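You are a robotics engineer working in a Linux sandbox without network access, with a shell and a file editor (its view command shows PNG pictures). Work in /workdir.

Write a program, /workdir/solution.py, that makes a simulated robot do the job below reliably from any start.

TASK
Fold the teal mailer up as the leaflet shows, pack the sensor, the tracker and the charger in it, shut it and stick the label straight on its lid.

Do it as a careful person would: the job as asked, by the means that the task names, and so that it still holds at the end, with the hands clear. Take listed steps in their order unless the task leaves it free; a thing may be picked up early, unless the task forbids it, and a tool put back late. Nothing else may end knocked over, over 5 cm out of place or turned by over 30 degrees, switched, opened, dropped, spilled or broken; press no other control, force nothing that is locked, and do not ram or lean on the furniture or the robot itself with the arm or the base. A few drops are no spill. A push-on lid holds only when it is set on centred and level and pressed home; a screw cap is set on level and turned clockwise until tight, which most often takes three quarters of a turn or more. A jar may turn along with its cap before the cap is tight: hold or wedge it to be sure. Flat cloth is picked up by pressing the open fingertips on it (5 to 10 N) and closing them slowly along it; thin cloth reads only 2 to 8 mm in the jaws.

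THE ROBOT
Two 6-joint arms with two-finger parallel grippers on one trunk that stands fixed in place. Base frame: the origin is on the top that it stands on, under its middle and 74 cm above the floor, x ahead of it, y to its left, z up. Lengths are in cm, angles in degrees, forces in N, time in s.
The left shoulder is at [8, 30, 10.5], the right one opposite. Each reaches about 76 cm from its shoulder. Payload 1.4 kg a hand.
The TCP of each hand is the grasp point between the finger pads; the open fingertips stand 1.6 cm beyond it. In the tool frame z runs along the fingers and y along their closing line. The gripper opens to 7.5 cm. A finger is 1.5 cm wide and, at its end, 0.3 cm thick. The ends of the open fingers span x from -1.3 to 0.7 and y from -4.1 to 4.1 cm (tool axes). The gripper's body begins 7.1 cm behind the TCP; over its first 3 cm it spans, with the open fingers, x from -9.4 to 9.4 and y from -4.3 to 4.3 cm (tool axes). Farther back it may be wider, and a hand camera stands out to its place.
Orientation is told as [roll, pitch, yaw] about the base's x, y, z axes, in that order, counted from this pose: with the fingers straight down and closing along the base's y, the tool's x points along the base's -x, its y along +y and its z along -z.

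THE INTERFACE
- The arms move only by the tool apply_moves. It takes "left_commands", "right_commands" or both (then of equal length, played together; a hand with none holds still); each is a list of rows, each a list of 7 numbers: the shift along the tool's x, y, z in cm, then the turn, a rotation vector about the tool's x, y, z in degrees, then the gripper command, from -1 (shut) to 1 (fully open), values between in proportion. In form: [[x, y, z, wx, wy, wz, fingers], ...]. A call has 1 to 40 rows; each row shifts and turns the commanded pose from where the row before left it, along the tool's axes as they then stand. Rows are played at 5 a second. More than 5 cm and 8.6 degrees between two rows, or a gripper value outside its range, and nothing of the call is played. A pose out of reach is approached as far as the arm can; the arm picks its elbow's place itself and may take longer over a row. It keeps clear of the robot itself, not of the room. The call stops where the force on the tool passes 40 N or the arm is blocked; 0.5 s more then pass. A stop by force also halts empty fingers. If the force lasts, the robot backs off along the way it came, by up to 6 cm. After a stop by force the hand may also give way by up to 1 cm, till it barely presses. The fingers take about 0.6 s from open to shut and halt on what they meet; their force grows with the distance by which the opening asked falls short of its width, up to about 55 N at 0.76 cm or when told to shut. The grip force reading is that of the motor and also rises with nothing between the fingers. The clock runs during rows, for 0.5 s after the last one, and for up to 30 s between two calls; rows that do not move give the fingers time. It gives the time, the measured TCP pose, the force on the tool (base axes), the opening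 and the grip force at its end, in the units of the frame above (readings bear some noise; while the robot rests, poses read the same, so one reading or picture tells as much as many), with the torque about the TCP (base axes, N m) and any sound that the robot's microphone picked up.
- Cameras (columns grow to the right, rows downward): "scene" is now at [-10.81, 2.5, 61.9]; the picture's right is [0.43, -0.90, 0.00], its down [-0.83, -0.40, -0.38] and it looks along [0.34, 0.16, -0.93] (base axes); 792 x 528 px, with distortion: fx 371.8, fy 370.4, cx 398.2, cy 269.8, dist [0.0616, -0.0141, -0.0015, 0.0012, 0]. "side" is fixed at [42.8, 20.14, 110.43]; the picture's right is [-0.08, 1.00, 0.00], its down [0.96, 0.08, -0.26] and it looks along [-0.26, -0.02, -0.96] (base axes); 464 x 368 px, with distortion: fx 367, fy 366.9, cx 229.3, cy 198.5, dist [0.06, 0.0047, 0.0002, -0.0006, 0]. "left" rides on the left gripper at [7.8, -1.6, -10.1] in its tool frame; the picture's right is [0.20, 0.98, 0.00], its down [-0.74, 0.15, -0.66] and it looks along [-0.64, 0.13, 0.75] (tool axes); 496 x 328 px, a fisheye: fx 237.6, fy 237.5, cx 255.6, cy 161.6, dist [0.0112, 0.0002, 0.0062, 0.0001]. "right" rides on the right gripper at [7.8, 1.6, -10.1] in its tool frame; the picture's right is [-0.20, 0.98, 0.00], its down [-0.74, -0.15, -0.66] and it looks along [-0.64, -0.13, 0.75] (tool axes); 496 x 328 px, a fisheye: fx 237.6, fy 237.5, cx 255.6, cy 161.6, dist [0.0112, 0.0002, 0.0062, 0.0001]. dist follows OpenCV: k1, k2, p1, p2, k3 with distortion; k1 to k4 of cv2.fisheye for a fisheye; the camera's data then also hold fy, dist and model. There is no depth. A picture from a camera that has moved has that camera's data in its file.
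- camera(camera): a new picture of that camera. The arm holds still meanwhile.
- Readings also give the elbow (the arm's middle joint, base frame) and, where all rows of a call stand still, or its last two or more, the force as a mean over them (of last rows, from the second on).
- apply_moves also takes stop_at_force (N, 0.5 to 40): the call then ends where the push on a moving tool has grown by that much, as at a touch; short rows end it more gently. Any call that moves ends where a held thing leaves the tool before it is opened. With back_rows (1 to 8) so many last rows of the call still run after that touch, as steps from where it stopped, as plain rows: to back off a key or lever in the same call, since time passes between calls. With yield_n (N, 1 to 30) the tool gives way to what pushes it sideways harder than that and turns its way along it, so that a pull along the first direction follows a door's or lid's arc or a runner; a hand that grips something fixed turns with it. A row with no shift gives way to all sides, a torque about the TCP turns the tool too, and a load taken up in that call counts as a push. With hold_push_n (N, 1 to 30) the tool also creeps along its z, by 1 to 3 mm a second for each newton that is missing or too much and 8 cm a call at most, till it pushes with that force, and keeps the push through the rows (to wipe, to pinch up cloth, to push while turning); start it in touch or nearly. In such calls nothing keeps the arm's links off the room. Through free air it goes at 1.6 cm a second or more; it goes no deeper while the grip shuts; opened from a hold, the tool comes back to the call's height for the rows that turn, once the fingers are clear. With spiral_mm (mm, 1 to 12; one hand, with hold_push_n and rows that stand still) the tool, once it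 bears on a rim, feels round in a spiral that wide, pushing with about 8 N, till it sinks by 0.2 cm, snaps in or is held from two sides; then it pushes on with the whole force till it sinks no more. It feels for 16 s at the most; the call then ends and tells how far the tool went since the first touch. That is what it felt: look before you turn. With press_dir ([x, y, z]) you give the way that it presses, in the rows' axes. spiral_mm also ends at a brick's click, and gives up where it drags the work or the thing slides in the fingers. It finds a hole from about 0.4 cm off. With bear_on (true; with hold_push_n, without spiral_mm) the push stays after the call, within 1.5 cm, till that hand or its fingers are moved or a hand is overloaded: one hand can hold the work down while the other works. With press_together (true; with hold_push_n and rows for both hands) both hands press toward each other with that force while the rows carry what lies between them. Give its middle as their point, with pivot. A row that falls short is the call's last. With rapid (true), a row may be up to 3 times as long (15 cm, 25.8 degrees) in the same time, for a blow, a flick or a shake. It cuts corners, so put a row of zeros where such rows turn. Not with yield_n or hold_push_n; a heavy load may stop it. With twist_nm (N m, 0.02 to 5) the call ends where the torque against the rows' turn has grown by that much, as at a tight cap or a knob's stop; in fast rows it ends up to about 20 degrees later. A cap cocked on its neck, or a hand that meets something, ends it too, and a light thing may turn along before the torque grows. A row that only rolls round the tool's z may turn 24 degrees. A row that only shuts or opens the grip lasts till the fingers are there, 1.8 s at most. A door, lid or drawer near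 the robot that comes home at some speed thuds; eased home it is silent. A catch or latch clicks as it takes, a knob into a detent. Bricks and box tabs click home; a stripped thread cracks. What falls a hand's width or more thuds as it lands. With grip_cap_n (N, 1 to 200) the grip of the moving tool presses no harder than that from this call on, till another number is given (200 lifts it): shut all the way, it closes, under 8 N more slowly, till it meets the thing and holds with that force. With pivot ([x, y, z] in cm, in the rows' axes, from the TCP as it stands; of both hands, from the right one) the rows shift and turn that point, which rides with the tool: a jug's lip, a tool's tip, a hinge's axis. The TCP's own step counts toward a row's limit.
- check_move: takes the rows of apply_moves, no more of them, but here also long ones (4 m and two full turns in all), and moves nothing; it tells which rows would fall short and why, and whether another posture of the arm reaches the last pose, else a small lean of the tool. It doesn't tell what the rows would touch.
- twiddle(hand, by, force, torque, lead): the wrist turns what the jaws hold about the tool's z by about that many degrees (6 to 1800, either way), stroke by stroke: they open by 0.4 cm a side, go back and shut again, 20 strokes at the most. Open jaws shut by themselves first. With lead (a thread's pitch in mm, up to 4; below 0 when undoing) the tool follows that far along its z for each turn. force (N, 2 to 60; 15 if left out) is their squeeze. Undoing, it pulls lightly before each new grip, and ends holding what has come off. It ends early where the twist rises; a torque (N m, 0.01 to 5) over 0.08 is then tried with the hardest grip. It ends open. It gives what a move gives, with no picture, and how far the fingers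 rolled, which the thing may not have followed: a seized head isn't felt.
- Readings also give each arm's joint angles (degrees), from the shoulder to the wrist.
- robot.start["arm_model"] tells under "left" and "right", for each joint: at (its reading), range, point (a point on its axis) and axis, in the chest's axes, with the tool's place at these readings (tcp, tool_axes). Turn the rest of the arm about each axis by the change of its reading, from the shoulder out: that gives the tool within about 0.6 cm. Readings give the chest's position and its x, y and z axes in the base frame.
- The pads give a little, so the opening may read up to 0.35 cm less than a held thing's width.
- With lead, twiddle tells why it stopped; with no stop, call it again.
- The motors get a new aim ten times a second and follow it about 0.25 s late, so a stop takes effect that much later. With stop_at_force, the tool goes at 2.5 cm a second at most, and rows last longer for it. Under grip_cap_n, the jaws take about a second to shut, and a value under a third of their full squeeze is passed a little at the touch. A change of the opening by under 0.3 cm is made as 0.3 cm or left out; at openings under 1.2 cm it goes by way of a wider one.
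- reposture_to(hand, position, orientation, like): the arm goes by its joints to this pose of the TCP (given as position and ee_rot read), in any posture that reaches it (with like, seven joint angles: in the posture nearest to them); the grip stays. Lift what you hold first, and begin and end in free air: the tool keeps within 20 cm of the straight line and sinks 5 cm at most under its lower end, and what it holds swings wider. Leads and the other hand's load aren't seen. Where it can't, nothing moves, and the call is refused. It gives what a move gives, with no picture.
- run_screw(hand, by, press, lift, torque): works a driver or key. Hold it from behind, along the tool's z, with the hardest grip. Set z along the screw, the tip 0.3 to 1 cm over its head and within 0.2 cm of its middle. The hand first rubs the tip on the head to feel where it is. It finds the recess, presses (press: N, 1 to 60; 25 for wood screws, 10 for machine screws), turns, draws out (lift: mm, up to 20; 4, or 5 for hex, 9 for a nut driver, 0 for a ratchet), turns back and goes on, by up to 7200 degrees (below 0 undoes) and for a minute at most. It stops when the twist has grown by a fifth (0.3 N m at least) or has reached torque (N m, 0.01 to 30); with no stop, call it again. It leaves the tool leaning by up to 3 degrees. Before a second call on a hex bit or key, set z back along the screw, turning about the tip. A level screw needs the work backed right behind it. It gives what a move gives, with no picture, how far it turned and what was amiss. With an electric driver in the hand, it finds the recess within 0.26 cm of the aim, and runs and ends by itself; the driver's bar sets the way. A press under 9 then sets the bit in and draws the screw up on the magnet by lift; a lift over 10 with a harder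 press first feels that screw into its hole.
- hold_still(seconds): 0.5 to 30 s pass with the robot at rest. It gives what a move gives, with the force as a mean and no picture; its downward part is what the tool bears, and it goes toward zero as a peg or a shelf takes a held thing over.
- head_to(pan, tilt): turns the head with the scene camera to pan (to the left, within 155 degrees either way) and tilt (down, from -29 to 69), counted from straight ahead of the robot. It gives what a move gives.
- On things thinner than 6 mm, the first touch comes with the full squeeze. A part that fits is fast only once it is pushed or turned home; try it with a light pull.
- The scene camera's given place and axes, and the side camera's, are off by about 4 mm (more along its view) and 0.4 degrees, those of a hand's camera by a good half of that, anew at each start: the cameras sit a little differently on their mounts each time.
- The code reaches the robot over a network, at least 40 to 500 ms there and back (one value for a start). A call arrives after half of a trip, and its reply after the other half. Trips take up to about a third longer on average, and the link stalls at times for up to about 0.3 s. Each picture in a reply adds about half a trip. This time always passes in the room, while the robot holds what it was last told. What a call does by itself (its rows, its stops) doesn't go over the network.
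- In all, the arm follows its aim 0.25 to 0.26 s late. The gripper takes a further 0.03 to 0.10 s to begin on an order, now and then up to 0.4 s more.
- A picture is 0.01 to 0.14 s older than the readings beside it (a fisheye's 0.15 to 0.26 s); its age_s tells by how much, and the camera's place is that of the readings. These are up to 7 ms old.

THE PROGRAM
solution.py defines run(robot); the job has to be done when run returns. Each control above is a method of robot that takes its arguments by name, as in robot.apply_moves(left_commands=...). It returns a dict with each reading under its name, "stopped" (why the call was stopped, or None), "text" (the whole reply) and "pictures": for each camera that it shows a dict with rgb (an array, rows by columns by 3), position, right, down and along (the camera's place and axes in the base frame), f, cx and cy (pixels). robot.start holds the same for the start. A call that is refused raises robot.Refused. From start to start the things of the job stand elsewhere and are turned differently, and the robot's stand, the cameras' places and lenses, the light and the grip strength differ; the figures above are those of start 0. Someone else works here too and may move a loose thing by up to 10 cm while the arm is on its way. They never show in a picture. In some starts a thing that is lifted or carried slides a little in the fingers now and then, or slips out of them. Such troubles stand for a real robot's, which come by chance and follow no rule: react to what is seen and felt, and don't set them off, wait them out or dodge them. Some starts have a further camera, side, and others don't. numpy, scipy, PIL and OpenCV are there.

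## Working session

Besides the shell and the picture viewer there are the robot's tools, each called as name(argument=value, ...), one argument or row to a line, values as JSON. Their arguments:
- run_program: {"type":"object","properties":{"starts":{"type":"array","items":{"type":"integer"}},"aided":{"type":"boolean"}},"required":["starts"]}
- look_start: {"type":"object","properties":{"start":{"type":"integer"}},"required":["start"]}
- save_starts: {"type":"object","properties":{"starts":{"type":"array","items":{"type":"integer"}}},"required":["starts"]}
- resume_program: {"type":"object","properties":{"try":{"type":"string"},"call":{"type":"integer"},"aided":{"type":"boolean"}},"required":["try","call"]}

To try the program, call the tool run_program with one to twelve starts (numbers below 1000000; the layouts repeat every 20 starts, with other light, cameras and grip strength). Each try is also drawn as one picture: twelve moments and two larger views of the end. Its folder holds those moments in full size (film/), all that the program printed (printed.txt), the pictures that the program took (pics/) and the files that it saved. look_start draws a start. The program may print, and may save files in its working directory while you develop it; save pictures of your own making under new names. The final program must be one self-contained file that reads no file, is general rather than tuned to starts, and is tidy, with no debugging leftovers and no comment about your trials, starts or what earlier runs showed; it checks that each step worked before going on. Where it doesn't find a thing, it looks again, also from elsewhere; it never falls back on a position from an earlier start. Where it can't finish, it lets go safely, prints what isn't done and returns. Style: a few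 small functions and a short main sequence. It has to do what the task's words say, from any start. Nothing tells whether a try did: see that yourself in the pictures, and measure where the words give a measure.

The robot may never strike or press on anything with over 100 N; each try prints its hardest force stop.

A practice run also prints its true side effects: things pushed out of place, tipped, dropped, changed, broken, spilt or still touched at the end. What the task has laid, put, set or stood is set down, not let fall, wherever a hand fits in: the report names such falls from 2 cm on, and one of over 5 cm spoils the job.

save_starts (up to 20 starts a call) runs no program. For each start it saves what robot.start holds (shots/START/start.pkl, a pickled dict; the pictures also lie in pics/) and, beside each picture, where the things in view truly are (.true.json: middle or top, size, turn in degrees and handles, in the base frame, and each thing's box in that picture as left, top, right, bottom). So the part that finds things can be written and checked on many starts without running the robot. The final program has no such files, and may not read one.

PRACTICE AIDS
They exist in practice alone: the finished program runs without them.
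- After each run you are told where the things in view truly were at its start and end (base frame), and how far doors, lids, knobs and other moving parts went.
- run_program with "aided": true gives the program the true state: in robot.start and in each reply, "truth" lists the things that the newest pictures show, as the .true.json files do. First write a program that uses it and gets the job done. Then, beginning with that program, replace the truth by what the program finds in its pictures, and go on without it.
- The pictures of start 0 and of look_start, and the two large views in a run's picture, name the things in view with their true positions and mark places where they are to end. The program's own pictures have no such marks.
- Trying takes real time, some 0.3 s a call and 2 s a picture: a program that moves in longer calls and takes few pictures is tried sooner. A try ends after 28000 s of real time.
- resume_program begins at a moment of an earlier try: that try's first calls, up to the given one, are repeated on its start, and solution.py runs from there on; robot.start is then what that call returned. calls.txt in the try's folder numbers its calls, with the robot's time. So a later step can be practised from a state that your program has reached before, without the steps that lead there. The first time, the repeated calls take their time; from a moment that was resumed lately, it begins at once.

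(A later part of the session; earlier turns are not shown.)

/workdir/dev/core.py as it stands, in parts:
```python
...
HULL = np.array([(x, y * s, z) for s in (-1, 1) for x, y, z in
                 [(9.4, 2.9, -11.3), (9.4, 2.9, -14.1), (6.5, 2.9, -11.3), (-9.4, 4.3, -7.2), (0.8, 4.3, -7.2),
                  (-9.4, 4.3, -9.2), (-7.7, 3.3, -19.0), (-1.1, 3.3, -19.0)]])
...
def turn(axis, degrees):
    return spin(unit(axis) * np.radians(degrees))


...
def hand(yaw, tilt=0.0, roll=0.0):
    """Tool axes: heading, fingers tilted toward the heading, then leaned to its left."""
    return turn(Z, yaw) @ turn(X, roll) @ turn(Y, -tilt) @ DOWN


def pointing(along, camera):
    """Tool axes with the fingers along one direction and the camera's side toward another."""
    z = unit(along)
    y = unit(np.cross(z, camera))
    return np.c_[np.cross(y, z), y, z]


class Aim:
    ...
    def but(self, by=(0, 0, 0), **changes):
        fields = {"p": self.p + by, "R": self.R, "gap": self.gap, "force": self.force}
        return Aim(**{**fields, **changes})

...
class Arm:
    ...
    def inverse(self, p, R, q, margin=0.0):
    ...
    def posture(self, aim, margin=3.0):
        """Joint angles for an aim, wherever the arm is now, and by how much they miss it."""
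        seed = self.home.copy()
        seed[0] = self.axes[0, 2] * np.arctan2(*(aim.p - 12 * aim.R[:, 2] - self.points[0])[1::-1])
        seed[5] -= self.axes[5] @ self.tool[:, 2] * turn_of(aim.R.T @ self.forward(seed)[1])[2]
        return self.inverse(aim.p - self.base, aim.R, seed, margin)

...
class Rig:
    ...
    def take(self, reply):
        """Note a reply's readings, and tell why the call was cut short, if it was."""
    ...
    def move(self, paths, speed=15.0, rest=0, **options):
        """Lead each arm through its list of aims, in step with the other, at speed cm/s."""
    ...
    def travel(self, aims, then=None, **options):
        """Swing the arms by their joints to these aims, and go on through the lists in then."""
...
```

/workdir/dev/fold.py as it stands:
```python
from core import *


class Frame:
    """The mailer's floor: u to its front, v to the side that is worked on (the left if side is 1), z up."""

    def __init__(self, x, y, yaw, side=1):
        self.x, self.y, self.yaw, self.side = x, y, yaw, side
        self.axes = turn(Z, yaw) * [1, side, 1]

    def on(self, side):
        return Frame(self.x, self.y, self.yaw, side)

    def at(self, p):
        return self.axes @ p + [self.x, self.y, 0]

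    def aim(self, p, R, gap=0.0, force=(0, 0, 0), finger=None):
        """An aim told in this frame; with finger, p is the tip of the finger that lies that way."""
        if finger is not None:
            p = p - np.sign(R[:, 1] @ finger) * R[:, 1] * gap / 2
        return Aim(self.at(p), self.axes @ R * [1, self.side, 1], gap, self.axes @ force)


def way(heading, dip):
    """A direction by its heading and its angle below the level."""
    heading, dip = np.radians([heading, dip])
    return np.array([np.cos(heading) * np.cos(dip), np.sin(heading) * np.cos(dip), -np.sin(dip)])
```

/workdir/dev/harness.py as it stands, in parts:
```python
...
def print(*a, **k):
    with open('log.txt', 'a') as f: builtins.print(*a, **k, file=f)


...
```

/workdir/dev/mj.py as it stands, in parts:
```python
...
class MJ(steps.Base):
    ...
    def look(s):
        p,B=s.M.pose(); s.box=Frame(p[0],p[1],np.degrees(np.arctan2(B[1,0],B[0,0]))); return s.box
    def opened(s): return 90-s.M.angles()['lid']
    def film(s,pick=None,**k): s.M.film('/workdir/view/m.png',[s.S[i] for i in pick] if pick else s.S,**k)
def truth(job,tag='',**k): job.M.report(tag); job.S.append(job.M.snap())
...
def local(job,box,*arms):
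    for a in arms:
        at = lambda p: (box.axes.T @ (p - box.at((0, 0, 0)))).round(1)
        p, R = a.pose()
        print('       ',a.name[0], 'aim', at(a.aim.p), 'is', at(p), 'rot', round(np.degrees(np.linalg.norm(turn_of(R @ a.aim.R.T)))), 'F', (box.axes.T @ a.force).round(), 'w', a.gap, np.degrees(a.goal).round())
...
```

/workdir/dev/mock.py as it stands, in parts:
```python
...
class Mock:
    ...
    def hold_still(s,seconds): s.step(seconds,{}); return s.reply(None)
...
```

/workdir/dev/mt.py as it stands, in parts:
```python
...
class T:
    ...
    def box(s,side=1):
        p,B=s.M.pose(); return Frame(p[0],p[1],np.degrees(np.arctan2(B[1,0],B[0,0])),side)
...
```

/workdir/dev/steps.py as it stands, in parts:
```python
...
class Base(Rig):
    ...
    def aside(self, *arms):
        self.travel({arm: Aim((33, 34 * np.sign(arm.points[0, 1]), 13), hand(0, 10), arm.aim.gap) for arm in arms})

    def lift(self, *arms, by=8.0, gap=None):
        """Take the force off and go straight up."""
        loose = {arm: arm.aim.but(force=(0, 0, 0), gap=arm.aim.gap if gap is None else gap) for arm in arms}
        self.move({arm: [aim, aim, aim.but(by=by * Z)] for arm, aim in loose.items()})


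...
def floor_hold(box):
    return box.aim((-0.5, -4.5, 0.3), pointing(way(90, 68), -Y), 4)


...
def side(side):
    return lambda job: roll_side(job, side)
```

```bash
cd /workdir; cat dev/see.py; ls runs | tail -20
```

```text
from core import *

HALF_OUTLINE = [(11.93, 0), (11.93, 9.48), (11.75, 9.6), (11.7, 12.2), (10.25, 14.6), (5.65, 14.6), (5.65, 16.12),
                (5.35, 16.3), (5.05, 23.0), (-5.05, 23.0), (-5.35, 16.3), (-5.65, 16.12), (-5.65, 14.6),
                (-10.25, 14.6), (-11.7, 12.2), (-11.75, 9.6), (-11.95, 8.9), (-12.3, 9.6), (-13.0, 11.0),
                (-14.6, 12.6), (-16.9, 14.1), (-20.4, 14.1), (-22.2, 8.8), (-23.0, 8.65), (-23.0, 8.3),
                (-26.6, 8.3), (-27.6, 8.0), (-28.35, 7.3), (-28.65, 6.3), (-28.65, 0)]


class View:
    """A picture with its lens and its place; axes holds right, down and along as columns."""

    def __init__(self, picture):
        self.rgb = picture["rgb"]
        self.place = np.array(picture["position"], float)
        self.axes = np.array([picture["right"], picture["down"], picture["along"]], float).T
        self.K = np.array([[picture["f"], 0, picture["cx"]], [0, picture["fy"], picture["cy"]], [0, 0, 1]])
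        self.dist, self.fisheye = np.array(picture["dist"], float), picture["model"] == "fisheye"

    def project(self, points):
        x, y, z = np.moveaxis((np.asarray(points, float) - self.place) @ self.axes, -1, 0)
        k = self.dist
        if self.fisheye:
            r = np.hypot(x, y) + 1e-9
            t = np.minimum(np.arctan2(r, z), 1.7)
            scale = t * (1 + k[0] * t ** 2 + k[1] * t ** 4 + k[2] * t ** 6 + k[3] * t ** 8) / r
            u, v = x * scale, y * scale
        else:
            x, y = x / np.maximum(z, 1e-3), y / np.maximum(z, 1e-3)
            r = np.minimum(x * x + y * y, 2.5)
            scale = 1 + k[0] * r + k[1] * r ** 2 + k[4] * r ** 3
            u = x * scale + 2 * k[2] * x * y + k[3] * (r + 2 * x * x)
            v = y * scale + k[2] * (r + 2 * y * y) + 2 * k[3] * x * y
        return np.stack([self.K[0, 0] * u + self.K[0, 2], self.K[1, 1] * v + self.K[1, 2]], -1)

    def rays(self, pixels):
        """Directions in the camera's own axes."""
        undo = cv2.fisheye.undistortPoints if self.fisheye else cv2.undistortPoints
        flat = undo(np.asarray(pixels, float).reshape(-1, 1, 2), self.K, self.dist).reshape(-1, 2)
        rays = np.c_[flat, np.ones(len(flat))]
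        return rays / np.linalg.norm(rays, axis=1, keepdims=True)

    def plan(self, xs, ys, z):
        """The picture as seen from above on the level z, with x down the rows."""
        grid = np.stack([*np.meshgrid(xs, ys, indexing="ij"), np.full((len(xs), len(ys)), z)], -1)
        at = self.project(grid).astype(np.float32)
        return cv2.remap(self.rgb, at[..., 0], at[..., 1], cv2.INTER_CUBIC)


def tealness(rgb):
    r, g, b = np.moveaxis(cv2.GaussianBlur(rgb.astype(np.float32), (0, 0), 0.7), -1, 0)
    return np.minimum(g, b + 0.15 * g) - r


def card_border(view):
    """Pixels where the teal card ends against something that is not the dark robot."""
    teal, level = tealness(view.rgb), view.rgb.max(2).astype(np.float32)
    sure = cv2.morphologyEx(((teal > 0.25 * level) & (teal > 14)).astype(np.uint8), cv2.MORPH_OPEN, np.ones((3, 3)))
    count, labels, stats, _ = cv2.connectedComponentsWithStats(sure)
    big = np.isin(labels, 1 + np.nonzero(stats[1:, 4] > 0.2 * stats[1:, 4].max(initial=1))[0]).astype(np.uint8)
    contours = cv2.findContours(big, cv2.RETR_EXTERNAL, cv2.CHAIN_APPROX_NONE)[0]
    pixels = np.vstack([np.zeros((0, 2))] + [c[::3, 0] for c in contours])
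    slope = np.gradient(cv2.GaussianBlur(big.astype(np.float32), (0, 0), 2))
    out = -np.stack([map_coordinates(s, pixels.T[::-1], order=1) for s in slope[::-1]], -1)
    out /= np.linalg.norm(out, axis=1, keepdims=True) + 1e-9
    offsets = np.arange(-4, 6.01, 0.5)
    line = (pixels[:, None] + offsets[:, None] * out[:, None]).T[::-1]
    profile, light = (map_coordinates(image, line, order=1, cval=np.nan).T for image in (teal, level))
    inner, outer = profile[:, :2].mean(1), profile[:, -3:].mean(1)
    share = np.clip((profile - outer[:, None]) / (inner - outer + 1e-9)[:, None], 0, 1)
    good = (outer < 0.3 * inner) & (light[:, -3:].mean(1) > 0.55 * light[:, :2].mean(1))
    return (pixels + out * (offsets[0] - 0.25 + 0.5 * share.sum(1))[:, None])[good]


def outline_field():
    """Signed distance to the flat blank's outline, 20 cells a centimetre, from u = -40 and v = 0."""
    inside = np.zeros((1300, 700), np.uint8)
    corners = (np.array(HALF_OUTLINE)[:, ::-1] + [0, 40]) * 20
    cv2.fillPoly(inside, [np.round(corners * 16).astype(np.int32)], 1, shift=4)
    out, within = (cv2.distanceTransform(mask, cv2.DIST_L2, 0) for mask in (1 - inside, inside))
    return cv2.GaussianBlur((out - within + inside - 0.5).astype(float) / 20, (0, 0), 1)


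OUTLINE = outline_field()


def off_outline(place, axes, rays, pose):
    """By what angle each ray misses the outline of the flat blank that lies at pose (x, y, yaw)."""
    rays = rays @ axes.T
    reach = (0.25 - place[2]) / np.minimum(rays[:, 2], -0.05)
    u, v, _ = ((place + rays * reach[:, None] - [pose[0], pose[1], 0]) @ turn(Z, pose[2])).T
    miss = map_coordinates(OUTLINE, [(u + 40) * 20, np.abs(v) * 20], order=1, mode="nearest")
    return miss / reach * np.sqrt(np.maximum(-rays[:, 2], 0.05))


def find_flat(view):
    """Pose of the flat blank by search over the table."""
    rays = view.rays(card_border(view))
    down = rays @ view.axes.T
    spots = view.place + down * (-view.place[2] / down[:, 2:])
    rays = rays[spots[:, 0] > -12]
    if len(rays) < 60:
        return None
    middle = np.median(spots[spots[:, 0] > -12], 0)
    fits = [least_squares(lambda pose: off_outline(view.place, view.axes, rays, pose) * 60,
                          [*(middle + turn(Z, yaw) @ [4, 0, 0])[:2], yaw], loss="cauchy", f_scale=0.7, x_scale=[1, 1, 3])
            for yaw in range(-75, 76, 15)]
    best = min(fits, key=lambda fit: fit.cost)
    return best.x if np.mean(np.abs(best.fun) < 0.5) > 0.5 else None


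def robust_fit(misses, first, spread, widths, trust=0.2):
    """Gauss-Newton steps that heed only misses of about each width, and keep near the first guess."""
    x = np.array(first, float)
    for width in widths:
        miss = misses(x)
        slopes = np.stack([(misses(x + step) - miss) * 500 for step in np.diag(spread) / 500], 1)
        weights = trust / min(width, 2 * widths[-1]) ** 2 / (1 + (miss / width) ** 2) ** 2
        normal = slopes.T @ (slopes * weights[:, None]) + np.eye(len(x))
        x -= spread * np.linalg.solve(normal, slopes.T @ (weights * miss) + (x - first) / spread)
    return x


def shifted(place, axes, error):
    return place + axes @ error[:3], axes @ spin(np.radians(error[3:]))


def adjust(arm, errors):
    """Take on an arm's errors: joint zeros, camera mount and what is left of its base's shift."""
    arm.zero, arm.mount = np.radians(errors[:6]), errors[6:12]
    (p0, R0, _), (p, R, _) = arm.forward(arm.home), arm.forward(arm.home + arm.zero)
    arm.base = errors[12:] + (p0 - R0 @ TIP) - (p - R @ TIP)


def hand_camera(arm, view, q):
    """Where a hand's camera truly was when the joints read q."""
    (p0, R0, _), (p, R, _) = arm.forward(q), arm.forward(q + arm.zero + arm.sag(q))
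    return shifted(p + arm.base + R @ R0.T @ (view.place - p0), R @ R0.T @ view.axes, arm.mount)


def calibrate(arms, scene, shots, pose):
    """Fit the errors of both arms and of the scene camera to pictures of the flat blank."""
    rays = [view.rays(card_border(view)) for view in [scene] + [view for _, view, _ in shots]]
    spread = np.r_[[9.0] * 3, [0.35] * 6, ([0.3] * 3 + [3.0] * 3 + [0.2] * 6 + [0.2] * 3) * 2]

    def misses(x):
        for arm, errors in zip(arms, x[9:].reshape(2, -1)):
            adjust(arm, errors)
        cameras = [shifted(scene.place, scene.axes, x[3:9])] + [hand_camera(*shot) for shot in shots]
        return np.concatenate([off_outline(*camera, r, x[:3]) for camera, r in zip(cameras, rays)])

    x = robust_fit(misses, np.r_[pose, np.zeros(36)], spread, np.geomspace(0.07, 0.003, 24))
    return x, misses(x)
017_start12
017_start19
018_start11
018_start12
019_start11
019_start12
020_start11
020_start19
021_start11
022_start11
023_start11
024_start11
025_start11
026_start11
027_start11
028_start11
029_start11
030_start11
031_start11
032_start11
```

```bash
cd /workdir
cd dev; cat off.py mt.py; cat > lid.py <<'E'
from fold import *
from steps import floor_hold


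def on_lid(opened, s, v, d=0.0):
    """A point s from the hinge and d under the lid, which stands open by that angle."""
    return np.array([-5.65, v, 6.45]) + s * way(0, -opened) + d * way(0, 90 - opened)


def fold_wing(job, side):
    """Lay a wing flat on the lid, so that it springs back to square."""
    box, (pusher, holder), opened = job.look().on(side), (job.left, job.right)[::side], job.opened()

    def sweep(angle, push=0.0, radius=4.2, off=0.6):
        cos, sin = np.cos(np.radians(angle)), np.sin(np.radians(angle))
        lid = opened - np.interp(angle, [-20, 15, 90, 170], [0, 12, 0, opened - 180])
        face = sin * Y - cos * way(0, 90 - lid)
        R = pointing(way(np.interp(angle, [40, 150], [-60, -72]), np.interp(angle, [30, 150], [22, 60])), Z)
        return box.aim(on_lid(lid, 5.8, 8.65 + radius * cos, radius * sin) + off * face, R, force=-push * face)

    hold = floor_hold(box)
    job.travel({holder: hold.but(by=10 * Z), pusher: sweep(-25, radius=9)}, then={holder: [hold.but(by=2 * Z)]})
    job.move({holder: [hold, hold.but(force=-14 * Z)], pusher: sweep(-25)}, speed=8); local(job, box, pusher, holder); truth(job)
    for knots in ([sweep(-5, 1), sweep(15, 2.5)], [sweep(40, 3), sweep(65, 3)], [sweep(90, 3), sweep(115, 3)], [sweep(140, 3), sweep(170, 3)]):
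        job.move({pusher: knots}, speed=7); local(job, box, pusher); truth(job)
    job.take(job.robot.hold_still(seconds=2))
    job.move({pusher: [sweep(140), sweep(110), sweep(85, off=2), sweep(85, off=7)]}, speed=10)
    job.lift(holder)
    job.aside(pusher, holder); truth(job)
E
cat > t13.py <<'E'
from mj import *
j=MJ(32,0,0)
j.M.m.body('floor').mass[0]-=.12
try:
    lid.fold_wing(j,1)
    lid.fold_wing(j,-1)
except Stuck as e: print(e)
print(len(j.S))
j.film(pick=list(range(0,len(j.S)))[:12],views=((150,30),),centre=(26,0,10),scale=7,size=(330,300))
E
time python3 t13.py
```

```text
import pickle,sys,json,glob
sys.path.insert(0,'/workdir/dev')
from core import *
from fold import *
np.set_printoptions(precision=2,suppress=True,linewidth=200)
ST=pickle.load(open('/workdir/shots/11/start.pkl','rb'))
L,R=Arm(ST,'left'),Arm(ST,'right')
def ik(arm,aim):
    q,e=arm.posture(aim); return np.degrees(q).round().astype(int),round(e,2)
def things(s):
    T={}
    for f in glob.glob(f'/workdir/shots/{s}/pics/*.true.json'):
        d=json.load(open(f))
        for t in (d if isinstance(d,list) else d.get('things',d.get('truth',[]))): T[t['name']]=t
    return T
from mock import *
from fold import *
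np.set_printoptions(precision=2,suppress=True,linewidth=200)
class T:
    def __init__(s,*a,**k):
        s.M=Mock(*a,**k); s.rig=Rig(s.M); s.S=[]
    def box(s,side=1):
        p,B=s.M.pose(); return Frame(p[0],p[1],np.degrees(np.arctan2(B[1,0],B[0,0])),side)
    def go(s,paths,tag='',snap=True,**k):
        s.rig.move(paths,**k); s.M.report(tag)
        for a in paths:
            p,R,_=a.forward(a.goal); e=np.linalg.norm(p-a.aim.p); r=np.degrees(np.linalg.norm(turn_of(R@a.aim.R.T)))
            if e>.1 or r>1: print('      IK',a.name,round(e,1),round(r),np.degrees(a.goal).round())
        if snap: s.S.append(s.M.snap())
    def film(s,pick=None,**k): s.M.film('/workdir/view/m.png',[s.S[i] for i in pick] if pick else s.S,**k)
     ? IK left 4.2 [ -3. -41. 174.  22.  25. 116.]
      STOP 0 [array([-10.,  52.,   1.]), array([3., 0., 5.])]
the arm was held up (force)
0Traceback (most recent call last):
  File "/workdir/dev/t13.py", line 9, in <module>
    j.film(pick=list(range(0,len(j.S)))[:12],views=((150,30),),centre=(26,0,10),scale=7,size=(330,300))
    ~~~~~~^^^^^^^^^^^^^^^^^^^^^^^^^^^^^^^^^^^^^^^^^^^^^^^^^^^^^^^^^^^^^^^^^^^^^^^^^^^^^^^^^^^^^^^^^^^^^
  File "/workdir/dev/mj.py", line 14, in film
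    def film(s,pick=None,**k): s.M.film('/workdir/view/m.png',[s.S[i] for i in pick] if pick else s.S,**k)
                               ~~~~~~~~^^^^^^^^^^^^^^^^^^^^^^^^^^^^^^^^^^^^^^^^^^^^^^^^^^^^^^^^^^^^^^^^^^^
  File "/workdir/dev/mock.py", line 167, in film
    cv2.imwrite(path,np.vstack([np.hstack(ims[i:i+cols]) for i in range(0,len(ims),cols)]))
                     ~~~~~~~~~^^^^^^^^^^^^^^^^^^^^^^^^^^^^^^^^^^^^^^^^^^^^^^^^^^^^^^^^^^^^
    return _nx.concatenate(arrs, 0, dtype=dtype, casting=casting)
           ~~~~~~~~~~~~~~~^^^^^^^^^^^^^^^^^^^^^^^^^^^^^^^^^^^^^^^
ValueError: need at least one array to concatenate

real	0m1.637s
user	0m1.284s
sys	0m0.258s
```

```bash
cd /workdir/dev; cat > t14.py <<'E'
from off import *
from lid import on_lid
def margin(arm,aims):
    m=99; q=None
    for a in aims:
        q,e=arm.posture(a) if q is None else arm.inverse(a.p,a.R,q,1)
        if e>.1: return -1
        hull=a.p+HULL@a.R.T
        mast, sh = (np.linalg.norm((hull - post)[:, :2], axis=1).min() for post in (0, arm.points[0]))
        if hull[:,2].min()<.7 or mast<6 or sh<9: return -2
        d=np.degrees(q); lim=np.degrees(arm.limits)
        m=min(m,(d-lim[:,0]).min(),(lim[:,1]-d).min(),d[4]-10,170-d[4],172-d[2])
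    return round(m)
def path(box,opened,h0,h1,d0,d1):
    out=[]
    for angle,radius in ((-25,8),(-25,4.2),(15,4.2),(60,4.2),(110,4.2),(170,4.2)):
        cos, sin = np.cos(np.radians(angle)), np.sin(np.radians(angle))
        lid = opened - np.interp(angle, [-20, 15, 90, 170], [0, 12, 0, opened - 180])
        R = pointing(way(np.interp(angle, [40, 150], [h0, h1]), np.interp(angle, [30, 150], [d0, d1])), Z)
        out.append(box.aim(on_lid(lid, 5.8, 8.65 + radius * cos, radius * sin), R))
    return out
if __name__=='__main__':
  for arm,side in ((L,1),(L,-1)):
    print(arm.name,side)
    for yaw in (range(60,-76,-15) if side>0 else range(-60,-211,-15)):
        row=[]
        for x,y in ((31,8),(31,0),(31,-8),(25,0),(25,-8)):
            b=Frame(x,y,yaw).on(side)
            row.append(max((margin(arm,path(b,137,h0,h1,d0,60)),h0,h1,d0) for h0,h1,d0 in ((-60,-72,25),(-45,-70,35),(-80,-90,22),(-100,-120,10),(-110,-130,5),(-40,-40,40))))
        print(yaw,*row)
E
time python3 t14.py
```

```text
left 1
60 (-1, -40, -40, 40) (-1, -40, -40, 40) (-1, -40, -40, 40) (-1, -40, -40, 40) (-1, -40, -40, 40)
45 (-1, -60, -72, 25) (-1, -100, -120, 10) (-1, -80, -90, 22) (-1, -40, -40, 40) (-1, -40, -40, 40)
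30 (-1, -80, -90, 22) (-1, -60, -72, 25) (-1, -80, -90, 22) (-1, -80, -90, 22) (-1, -80, -90, 22)
15 (-1, -40, -40, 40) (-1, -60, -72, 25) (-1, -45, -70, 35) (-1, -80, -90, 22) (-1, -80, -90, 22)
0 (-1, -40, -40, 40) (-1, -40, -40, 40) (-1, -40, -40, 40) (-1, -60, -72, 25) (-1, -40, -40, 40)
-15 (13, -60, -72, 25) (12, -80, -90, 22) (-1, -40, -40, 40) (-1, -40, -40, 40) (-1, -40, -40, 40)
-30 (15, -45, -70, 35) (16, -60, -72, 25) (14, -80, -90, 22) (8, -60, -72, 25) (12, -80, -90, 22)
-45 (15, -40, -40, 40) (18, -45, -70, 35) (16, -60, -72, 25) (20, -45, -70, 35) (15, -60, -72, 25)
-60 (-1, -40, -40, 40) (15, -40, -40, 40) (11, -45, -70, 35) (19, -40, -40, 40) (19, -45, -70, 35)
-75 (-1, -40, -40, 40) (-1, -40, -40, 40) (3, -40, -40, 40) (4, -40, -40, 40) (15, -40, -40, 40)
left -1
-60 (19, -45, -70, 35) (-1, -80, -90, 22) (-1, -80, -90, 22) (-1, -60, -72, 25) (-1, -60, -72, 25)
-75 (5, -80, -90, 22) (-1, -40, -40, 40) (-1, -80, -90, 22) (-1, -80, -90, 22) (-1, -80, -90, 22)
-90 (-1, -40, -40, 40) (2, -80, -90, 22) (-1, -40, -40, 40) (-1, -60, -72, 25) (-1, -40, -40, 40)
-105 (-1, -80, -90, 22) (-1, -45, -70, 35) (-1, -40, -40, 40) (-1, -40, -40, 40) (-1, -40, -40, 40)
-120 (13, -40, -40, 40) (-1, -40, -40, 40) (-1, -40, -40, 40) (-1, -80, -90, 22) (-1, -40, -40, 40)
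-135 (6, -40, -40, 40) (21, -40, -40, 40) (3, -40, -40, 40) (18, -40, -40, 40) (-1, -40, -40, 40)
-150 (-1, -40, -40, 40) (7, -40, -40, 40) (20, -40, -40, 40) (11, -40, -40, 40) (19, -40, -40, 40)
-165 (6, -80, -90, 22) (-1, -40, -40, 40) (1, -60, -72, 25) (5, -60, -72, 25) (6, -40, -40, 40)
-180 (-1, -40, -40, 40) (3, -80, -90, 22) (-1, -40, -40, 40) (2, -80, -90, 22) (-1, -40, -40, 40)
-195 (-1, -40, -40, 40) (-1, -40, -40, 40) (-1, -40, -40, 40) (-1, -40, -40, 40) (3, -80, -90, 22)
-210 (-1, -40, -40, 40) (-1, -40, -40, 40) (-1, -40, -40, 40) (-1, -40, -40, 40) (-1, -40, -40, 40)
real	0m2.655s
user	0m2.776s
sys	0m0.064s
```

```bash
cd /workdir/dev; sed -i 's/\[40, 150\], \[-60, -72\]/[40, 150], [-55, -70]/; s/\[30, 150\], \[22, 60\]/[30, 150], [28, 60]/' lid.py; cat > t13.py <<'E'
from mj import *
j=MJ(28,0,-40)
j.M.m.body('floor').mass[0]-=.12
try:
    lid.fold_wing(j,1)
except Stuck as e: print(e)
print(len(j.S))
j.film(pick=list(range(0,len(j.S)))[:12],views=((120,30),(-20,40)),centre=(24,5,10),scale=7,size=(330,300))
E
time python3 t13.py
```

```text
        l aim [-11.5  12.2   8.7] is [-11.5  12.2   8.7] rot 0 F [-1. 13. -0.] w -0.38 [-12.  12. 132.  65.  32.  57.]
        r aim [-0.5 -4.5  0.3] is [-0.5 -4.6  0.4] rot 0 F [ 2.  1. 21.] w 4.0 [ 56.   5. 125.  28.  92.   5.]
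  8.2  box 28.0 -0.0 0.2 rpy 0 0 -40 | lid -47 | R.finger/floor:10
        l aim [-8.5 12.9 11.5] is [-8.4 12.8 11.8] rot 1 F [-5.  1. -6.] w -0.38 [ -8.  11. 125.  67.  30.  65.]
  9.6  box 28.0 -0.1 0.2 rpy 0 0 -41 | lid -27 wing+ 5 | R.finger/floor:10 L.finger/wing+:3
        l aim [-7.  11.  13.1] is [-7.4 10.4 13.3] rot 2 F [-4.  3. -6.] w -0.38 [  1.   4. 120.  66.  38.  77.]
 11.0  box 28.1 -0.2 0.2 rpy 0 0 -41 | lid -15 wing+ 3 | L.finger/wing+:5 R.finger/floor:14
        l aim [-8.7  7.4 12.9] is [-9.6  7.  12.5] rot 3 F [ 5. 10.  3.] w -0.38 [ 10.  -4. 119.  68.  51.  84.]
 12.4  box 28.1 -0.2 0.2 rpy 0 0 -42 | lid -24 | L.finger/wing+:4 R.finger/floor:14 L.finger/lid:4
        l aim [-11.4   4.6   7.8] is [-10.7   6.    8.7] rot 5 F [-3. 14. 16.] w -0.38 [ 19.  -9. 131.  59.  60.  89.]
 14.2  box 28.0 -0.4 0.2 rpy 0 0 -42 | lid -30 | R.finger/floor:28 L.finger/lid:14 L.finger/wing+:5 L.rail/wing+:19
 25.4  box 28.1 -0.6 0.2 rpy 0 -0 -43 | lid -47 | L.finger/lid:9 R.finger/floor:18 L.rail/wing+:27 L.finger/wing+:3
6
real	0m3.418s
user	0m3.522s
sys	0m0.081s
```

View /workdir/view/m.png

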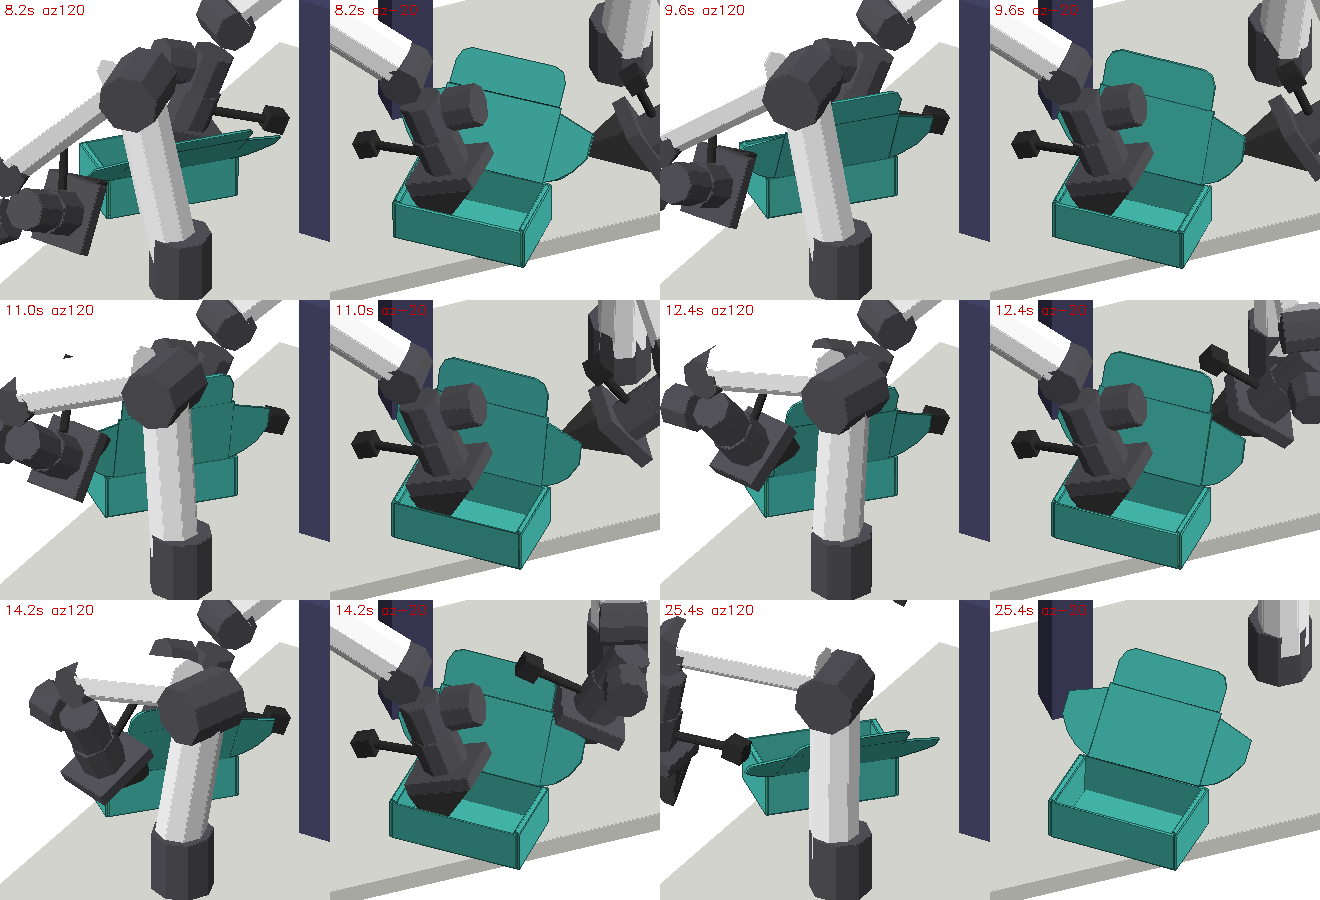

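```bash
cd /workdir/dev; cat > t15.py <<'E'
from t14 import *
def squeeze(box,opened,g,cam):
    al=way(0,-opened); c,s=np.cos(np.radians(g)),np.sin(np.radians(g))
    R=pointing(-Y*c-al*s,cam*al)
    return [box.aim(on_lid(opened,6.5,v,d),R) for v,d in ((17,-2),(12.5,-1),(9,2),(4.5,0))]
def rotate(box,opened,g,cam,top):
    al=way(0,-opened); n=way(0,90-opened); c,s=np.cos(np.radians(g)),np.sin(np.radians(g)); out=[]
    for a in np.linspace(0,top,5):
        o=Y*np.cos(np.radians(a))+n*np.sin(np.radians(a))
        out.append(box.aim(on_lid(opened,6.5,8.65)+3.3*o,pointing(-o*c-al*s,cam*al*c-cam*o*s)))
    return out
for name,f,gs in (('squeeze',squeeze,(-30,-15,0,15,30,45,60)),('rot70',lambda *a:rotate(*a,70),(-45,-30,-15,0,15,30,45,60,75)),('rot110',lambda *a:rotate(*a,110),(-45,-30,-15,0,15,30,45,60,75))):
  for side in (1,-1):
    print(name,side)
    for yaw in (range(15,-91,-15) if side>0 else range(-90,-211,-15)):
        row=[]
        for x,y in ((30,8),(30,0),(30,-8),(24,0)):
            b=Frame(x,y,yaw).on(side)
            row.append(max((margin(L,f(b,op,g,cam)),op,g,cam) for g in gs for cam in (1,-1) for op in (135,)))
        if max(row)[0]>5: print(yaw,*row)
E
time python3 t15.py
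```

```text
squeeze 1
-15 (-1, 135, 60, -1) (-1, 135, 45, -1) (6, 135, 30, 1) (-1, 135, 45, -1)
-30 (-1, 135, 60, -1) (20, 135, 60, 1) (22, 135, 60, -1) (-1, 135, 60, -1)
-45 (9, 135, 60, 1) (27, 135, 60, 1) (29, 135, 60, 1) (25, 135, 60, 1)
-60 (-1, 135, 60, 1) (8, 135, 60, 1) (24, 135, 60, 1) (13, 135, 60, 1)
squeeze -1
-135 (3, 135, 30, -1) (13, 135, 60, -1) (28, 135, 60, -1) (-1, 135, 60, 1)
-150 (-1, 135, 60, 1) (11, 135, 30, -1) (20, 135, 45, -1) (11, 135, 30, -1)
-165 (-1, 135, 60, 1) (1, 135, 15, -1) (11, 135, 30, -1) (-1, 135, 60, 1)
rot70 1
0 (-1, 135, 30, -1) (-1, 135, 75, 1) (26, 135, 60, -1) (-1, 135, 75, 1)
-15 (-1, 135, 45, -1) (15, 135, 45, 1) (11, 135, 75, -1) (-1, 135, 75, 1)
-30 (6, 135, 45, 1) (25, 135, 75, 1) (26, 135, 60, 1) (-1, 135, 45, -1)
-45 (29, 135, 75, 1) (38, 135, 75, 1) (38, 135, 75, 1) (30, 135, 75, 1)
-60 (20, 135, 75, 1) (31, 135, 75, 1) (36, 135, 75, 1) (33, 135, 75, 1)
-75 (6, 135, 75, 1) (17, 135, 75, 1) (24, 135, 75, 1) (23, 135, 75, 1)
-90 (-1, 135, 75, 1) (-1, 135, 75, 1) (-1, 135, 75, 1) (8, 135, 75, 1)
rot70 -1
-90 (-1, 135, 75, 1) (8, 135, 75, -1) (20, 135, 75, 1) (-1, 135, 45, -1)
-105 (-1, 135, 75, 1) (-1, 135, 75, 1) (19, 135, 75, -1) (-1, 135, 75, 1)
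-120 (5, 135, 75, -1) (15, 135, 75, -1) (24, 135, 75, -1) (-1, 135, 75, 1)
-135 (12, 135, 45, -1) (21, 135, 45, -1) (22, 135, 45, -1) (8, 135, 75, -1)
-150 (5, 135, 30, -1) (19, 135, 45, -1) (19, 135, 45, -1) (19, 135, 45, -1)
-165 (-1, 135, 75, 1) (10, 135, 30, -1) (14, 135, 0, -1) (12, 135, 30, -1)
rot110 1
-15 (-1, 135, 45, -1) (-1, 135, 45, 1) (7, 135, 60, 1) (-1, 135, 75, 1)
-30 (6, 135, 45, 1) (25, 135, 75, 1) (25, 135, 75, 1) (-1, 135, 45, -1)
-45 (30, 135, 75, 1) (38, 135, 75, 1) (38, 135, 75, 1) (30, 135, 75, 1)
-60 (20, 135, 75, 1) (31, 135, 75, 1) (37, 135, 75, 1) (33, 135, 75, 1)
-75 (6, 135, 75, 1) (17, 135, 75, 1) (24, 135, 75, 1) (23, 135, 75, 1)
-90 (-1, 135, 75, 1) (-1, 135, 75, 1) (-1, 135, 75, 1) (9, 135, 75, 1)
rot110 -1
-90 (-1, 135, 75, 1) (-1, 135, 75, -1) (20, 135, 75, 1) (-1, 135, 45, -1)
-120 (-1, 135, 75, 1) (4, 135, 75, -1) (10, 135, 75, -1) (-1, 135, 75, 1)
real	0m14.539s
user	0m14.326s
sys	0m0.119s
```

```bash
cd /workdir/dev; cat > lid.py <<'E'
from fold import *


def on_lid(opened, s, v, d=0.0):
    """A point s from the hinge and d under the lid, which stands open by that angle."""
    return np.array([-5.65, v, 6.45]) + s * way(0, -opened) + d * way(0, 90 - opened)


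def hold_wall(job, arm, grip):
    job.travel({arm: grip.but(by=6 * Z, gap=4)})
    job.move({arm: [grip.but(gap=4), grip.but(gap=0)]}, speed=10, rest=3)


def fold_wing(job, side):
    """Turn a wing up by its tip, then lay it flat on the lid, so that it springs back to square."""
    box, (worker, holder), opened = job.look().on(side), (job.left, job.right)[::side], job.opened()

    def pinch(angle, gap=0.0, back=0.0):
        along, out = way(0, -opened), turn(way(0, -opened), -angle) @ Y
        R = pointing(-along - 0.36 * out, -out)
        return box.aim(on_lid(opened, 6.3, 8.65) + 3.6 * out - back * R[:, 2], R, gap)

    def press(angle, lid, lean, push=0.0, off=0.4):
        out, face = (turn(way(0, -lid), -a) @ Y for a in (angle, angle - 90))
        R = pointing(-way(0, lean - lid), -way(0, 90 - lid))
        return box.aim(on_lid(lid, 6.0, 8.65) + 4 * out + off * face, R, 5, -push * face, finger=Y)

    hold_wall(job, holder, box.aim((5.65, -4, 3), hand(90, 30)))
    job.travel({worker: pinch(0, 6, 6)})
    job.move({worker: [pinch(0, 6), pinch(0)]}, speed=8, rest=3); local(job, box, worker, holder); truth(job)
    for angles in ((20, 40), (60, 80, 100)):
        job.move({worker: [pinch(a) for a in angles]}, speed=8); local(job, box, worker); truth(job)
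    for knots in ([press(100, opened, 25, 2)], [press(125, opened + 10, 40, 3)], [press(150, 165, 55, 3)], [press(172, 182, 65, 3)]):
        job.move({worker: knots}, speed=6); local(job, box, worker); truth(job)
    job.take(job.robot.hold_still(seconds=2))
    job.move({worker: [press(150, 165, 55), press(120, 150, 40), press(90, 145, 30, off=1)]}, speed=8); truth(job)
    job.move({worker: worker.aim.but(by=-7 * worker.aim.R[:, 2])}); truth(job)
    job.lift(holder, gap=4, by=6)
    job.aside(worker, holder); truth(job)
E
sed -i 's/MJ(28,0,-40)/MJ(28,0,-45)/; s/views=((120,30),(-20,40))/views=((0,40),)/' t13.py; time python3 t13.py
```

```text
        l aim [-10.2  12.3  10.8] is [-9.9 13.  10.4] rot 2 F [-3.  4.  3.] w -0.07 [ -3. -13. 134.  41.  43.  41.]
        r aim [ 5.6 -4.   3. ] is [ 6.  -4.4  2.9] rot 2 F [-4. -0. -0.] w 0.24 [ 45.  -4. 130.  24.  90.   0.]
 11.4  box 28.1 -0.6 0.2 rpy -0 0 -45 | lid -47 | R.finger/front:76 L.finger/wing+:65
        l aim [-8.6 11.4 12.5] is [-8.  12.3 13. ] rot 3 F [-6. -2. -3.] w 0.21 [ 12. -10. 118.  51.  60.  17.]
 13.2  box 27.8 -0.2 0.2 rpy 0 0 -44 | lid -50 wing+ 41 | L.finger/wing+:80 R.finger/front:71
        l aim [-7.8  8.  13.4] is [-6.4  7.7 14.6] rot 5 F [6. 2. 8.] w 0.22 [ 44. -13. 113.  53.  93. -11.]
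 15.6  box 27.8 0.5 0.2 rpy 0 -0 -44 | lid -43 wing+ 101 | L.finger/wing+:62 R.finger/front:89
        l aim [-7.3  5.8 13.5] is [-7.2  6.  13.7] rot 1 F [-8.  5. -5.] w 5.02 [ 45.  -7. 106.  59.  90.  -0.]
 16.8  box 27.8 0.4 0.2 rpy 0 -0 -44 | lid -51 wing+ 93 | L.finger/wing+:39 R.finger/front:36
        l aim [-8.7  4.2 12.7] is [-9.2  4.4 12.7] rot 1 F [-8.  6. -3.] w 5.02 [ 48.  -5. 105.  63.  91.   3.]
 17.8  box 27.6 0.4 0.2 rpy 0 -0 -44 | lid -62 wing+ 113 | L.finger/wing+:6 R.finger/front:34
        l aim [-10.8   2.9  10.3] is [-11.8   4.3  10. ] rot 4 F [6. 5. 5.] w 5.01 [ 52. -13. 118.  55.  92.   6.]
 19.0  box 26.4 -0.1 0.1 rpy -0 -0 -41 | lid -59 wing+ 95 | L.finger/wing+:14 R.finger/front:83
        l aim [-11.7   2.2   7.2] is [-12.4   4.2   7. ] rot 5 F [8. 6. 8.] w 5.05 [ 54. -21. 132.  42.  94.   8.]
 20.2  box 26.8 -0.7 0.2 rpy 0 -0 -42 | lid -88 wing+ 96 | L.finger/wing+:20 R.finger/front:70 L.finger/lid:15
 24.4  box 27.3 -0.2 0.2 rpy -0 0 -44 | lid -51 wing+ 71 | L.finger/wing+:14 L.finger/lid:13 R.finger/front:106
 25.6  box 28.1 -0.1 0.2 rpy 0 1 -45 | lid -50 wing+ 65 | L.finger/wing+:3 R.finger/front:87
 29.4  box 28.1 -0.2 0.2 rpy 0 -0 -45 | lid -50 wing+ 65 | R.finger/front:10
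10
real	0m4.326s
user	0m4.047s
sys	0m0.204s
```

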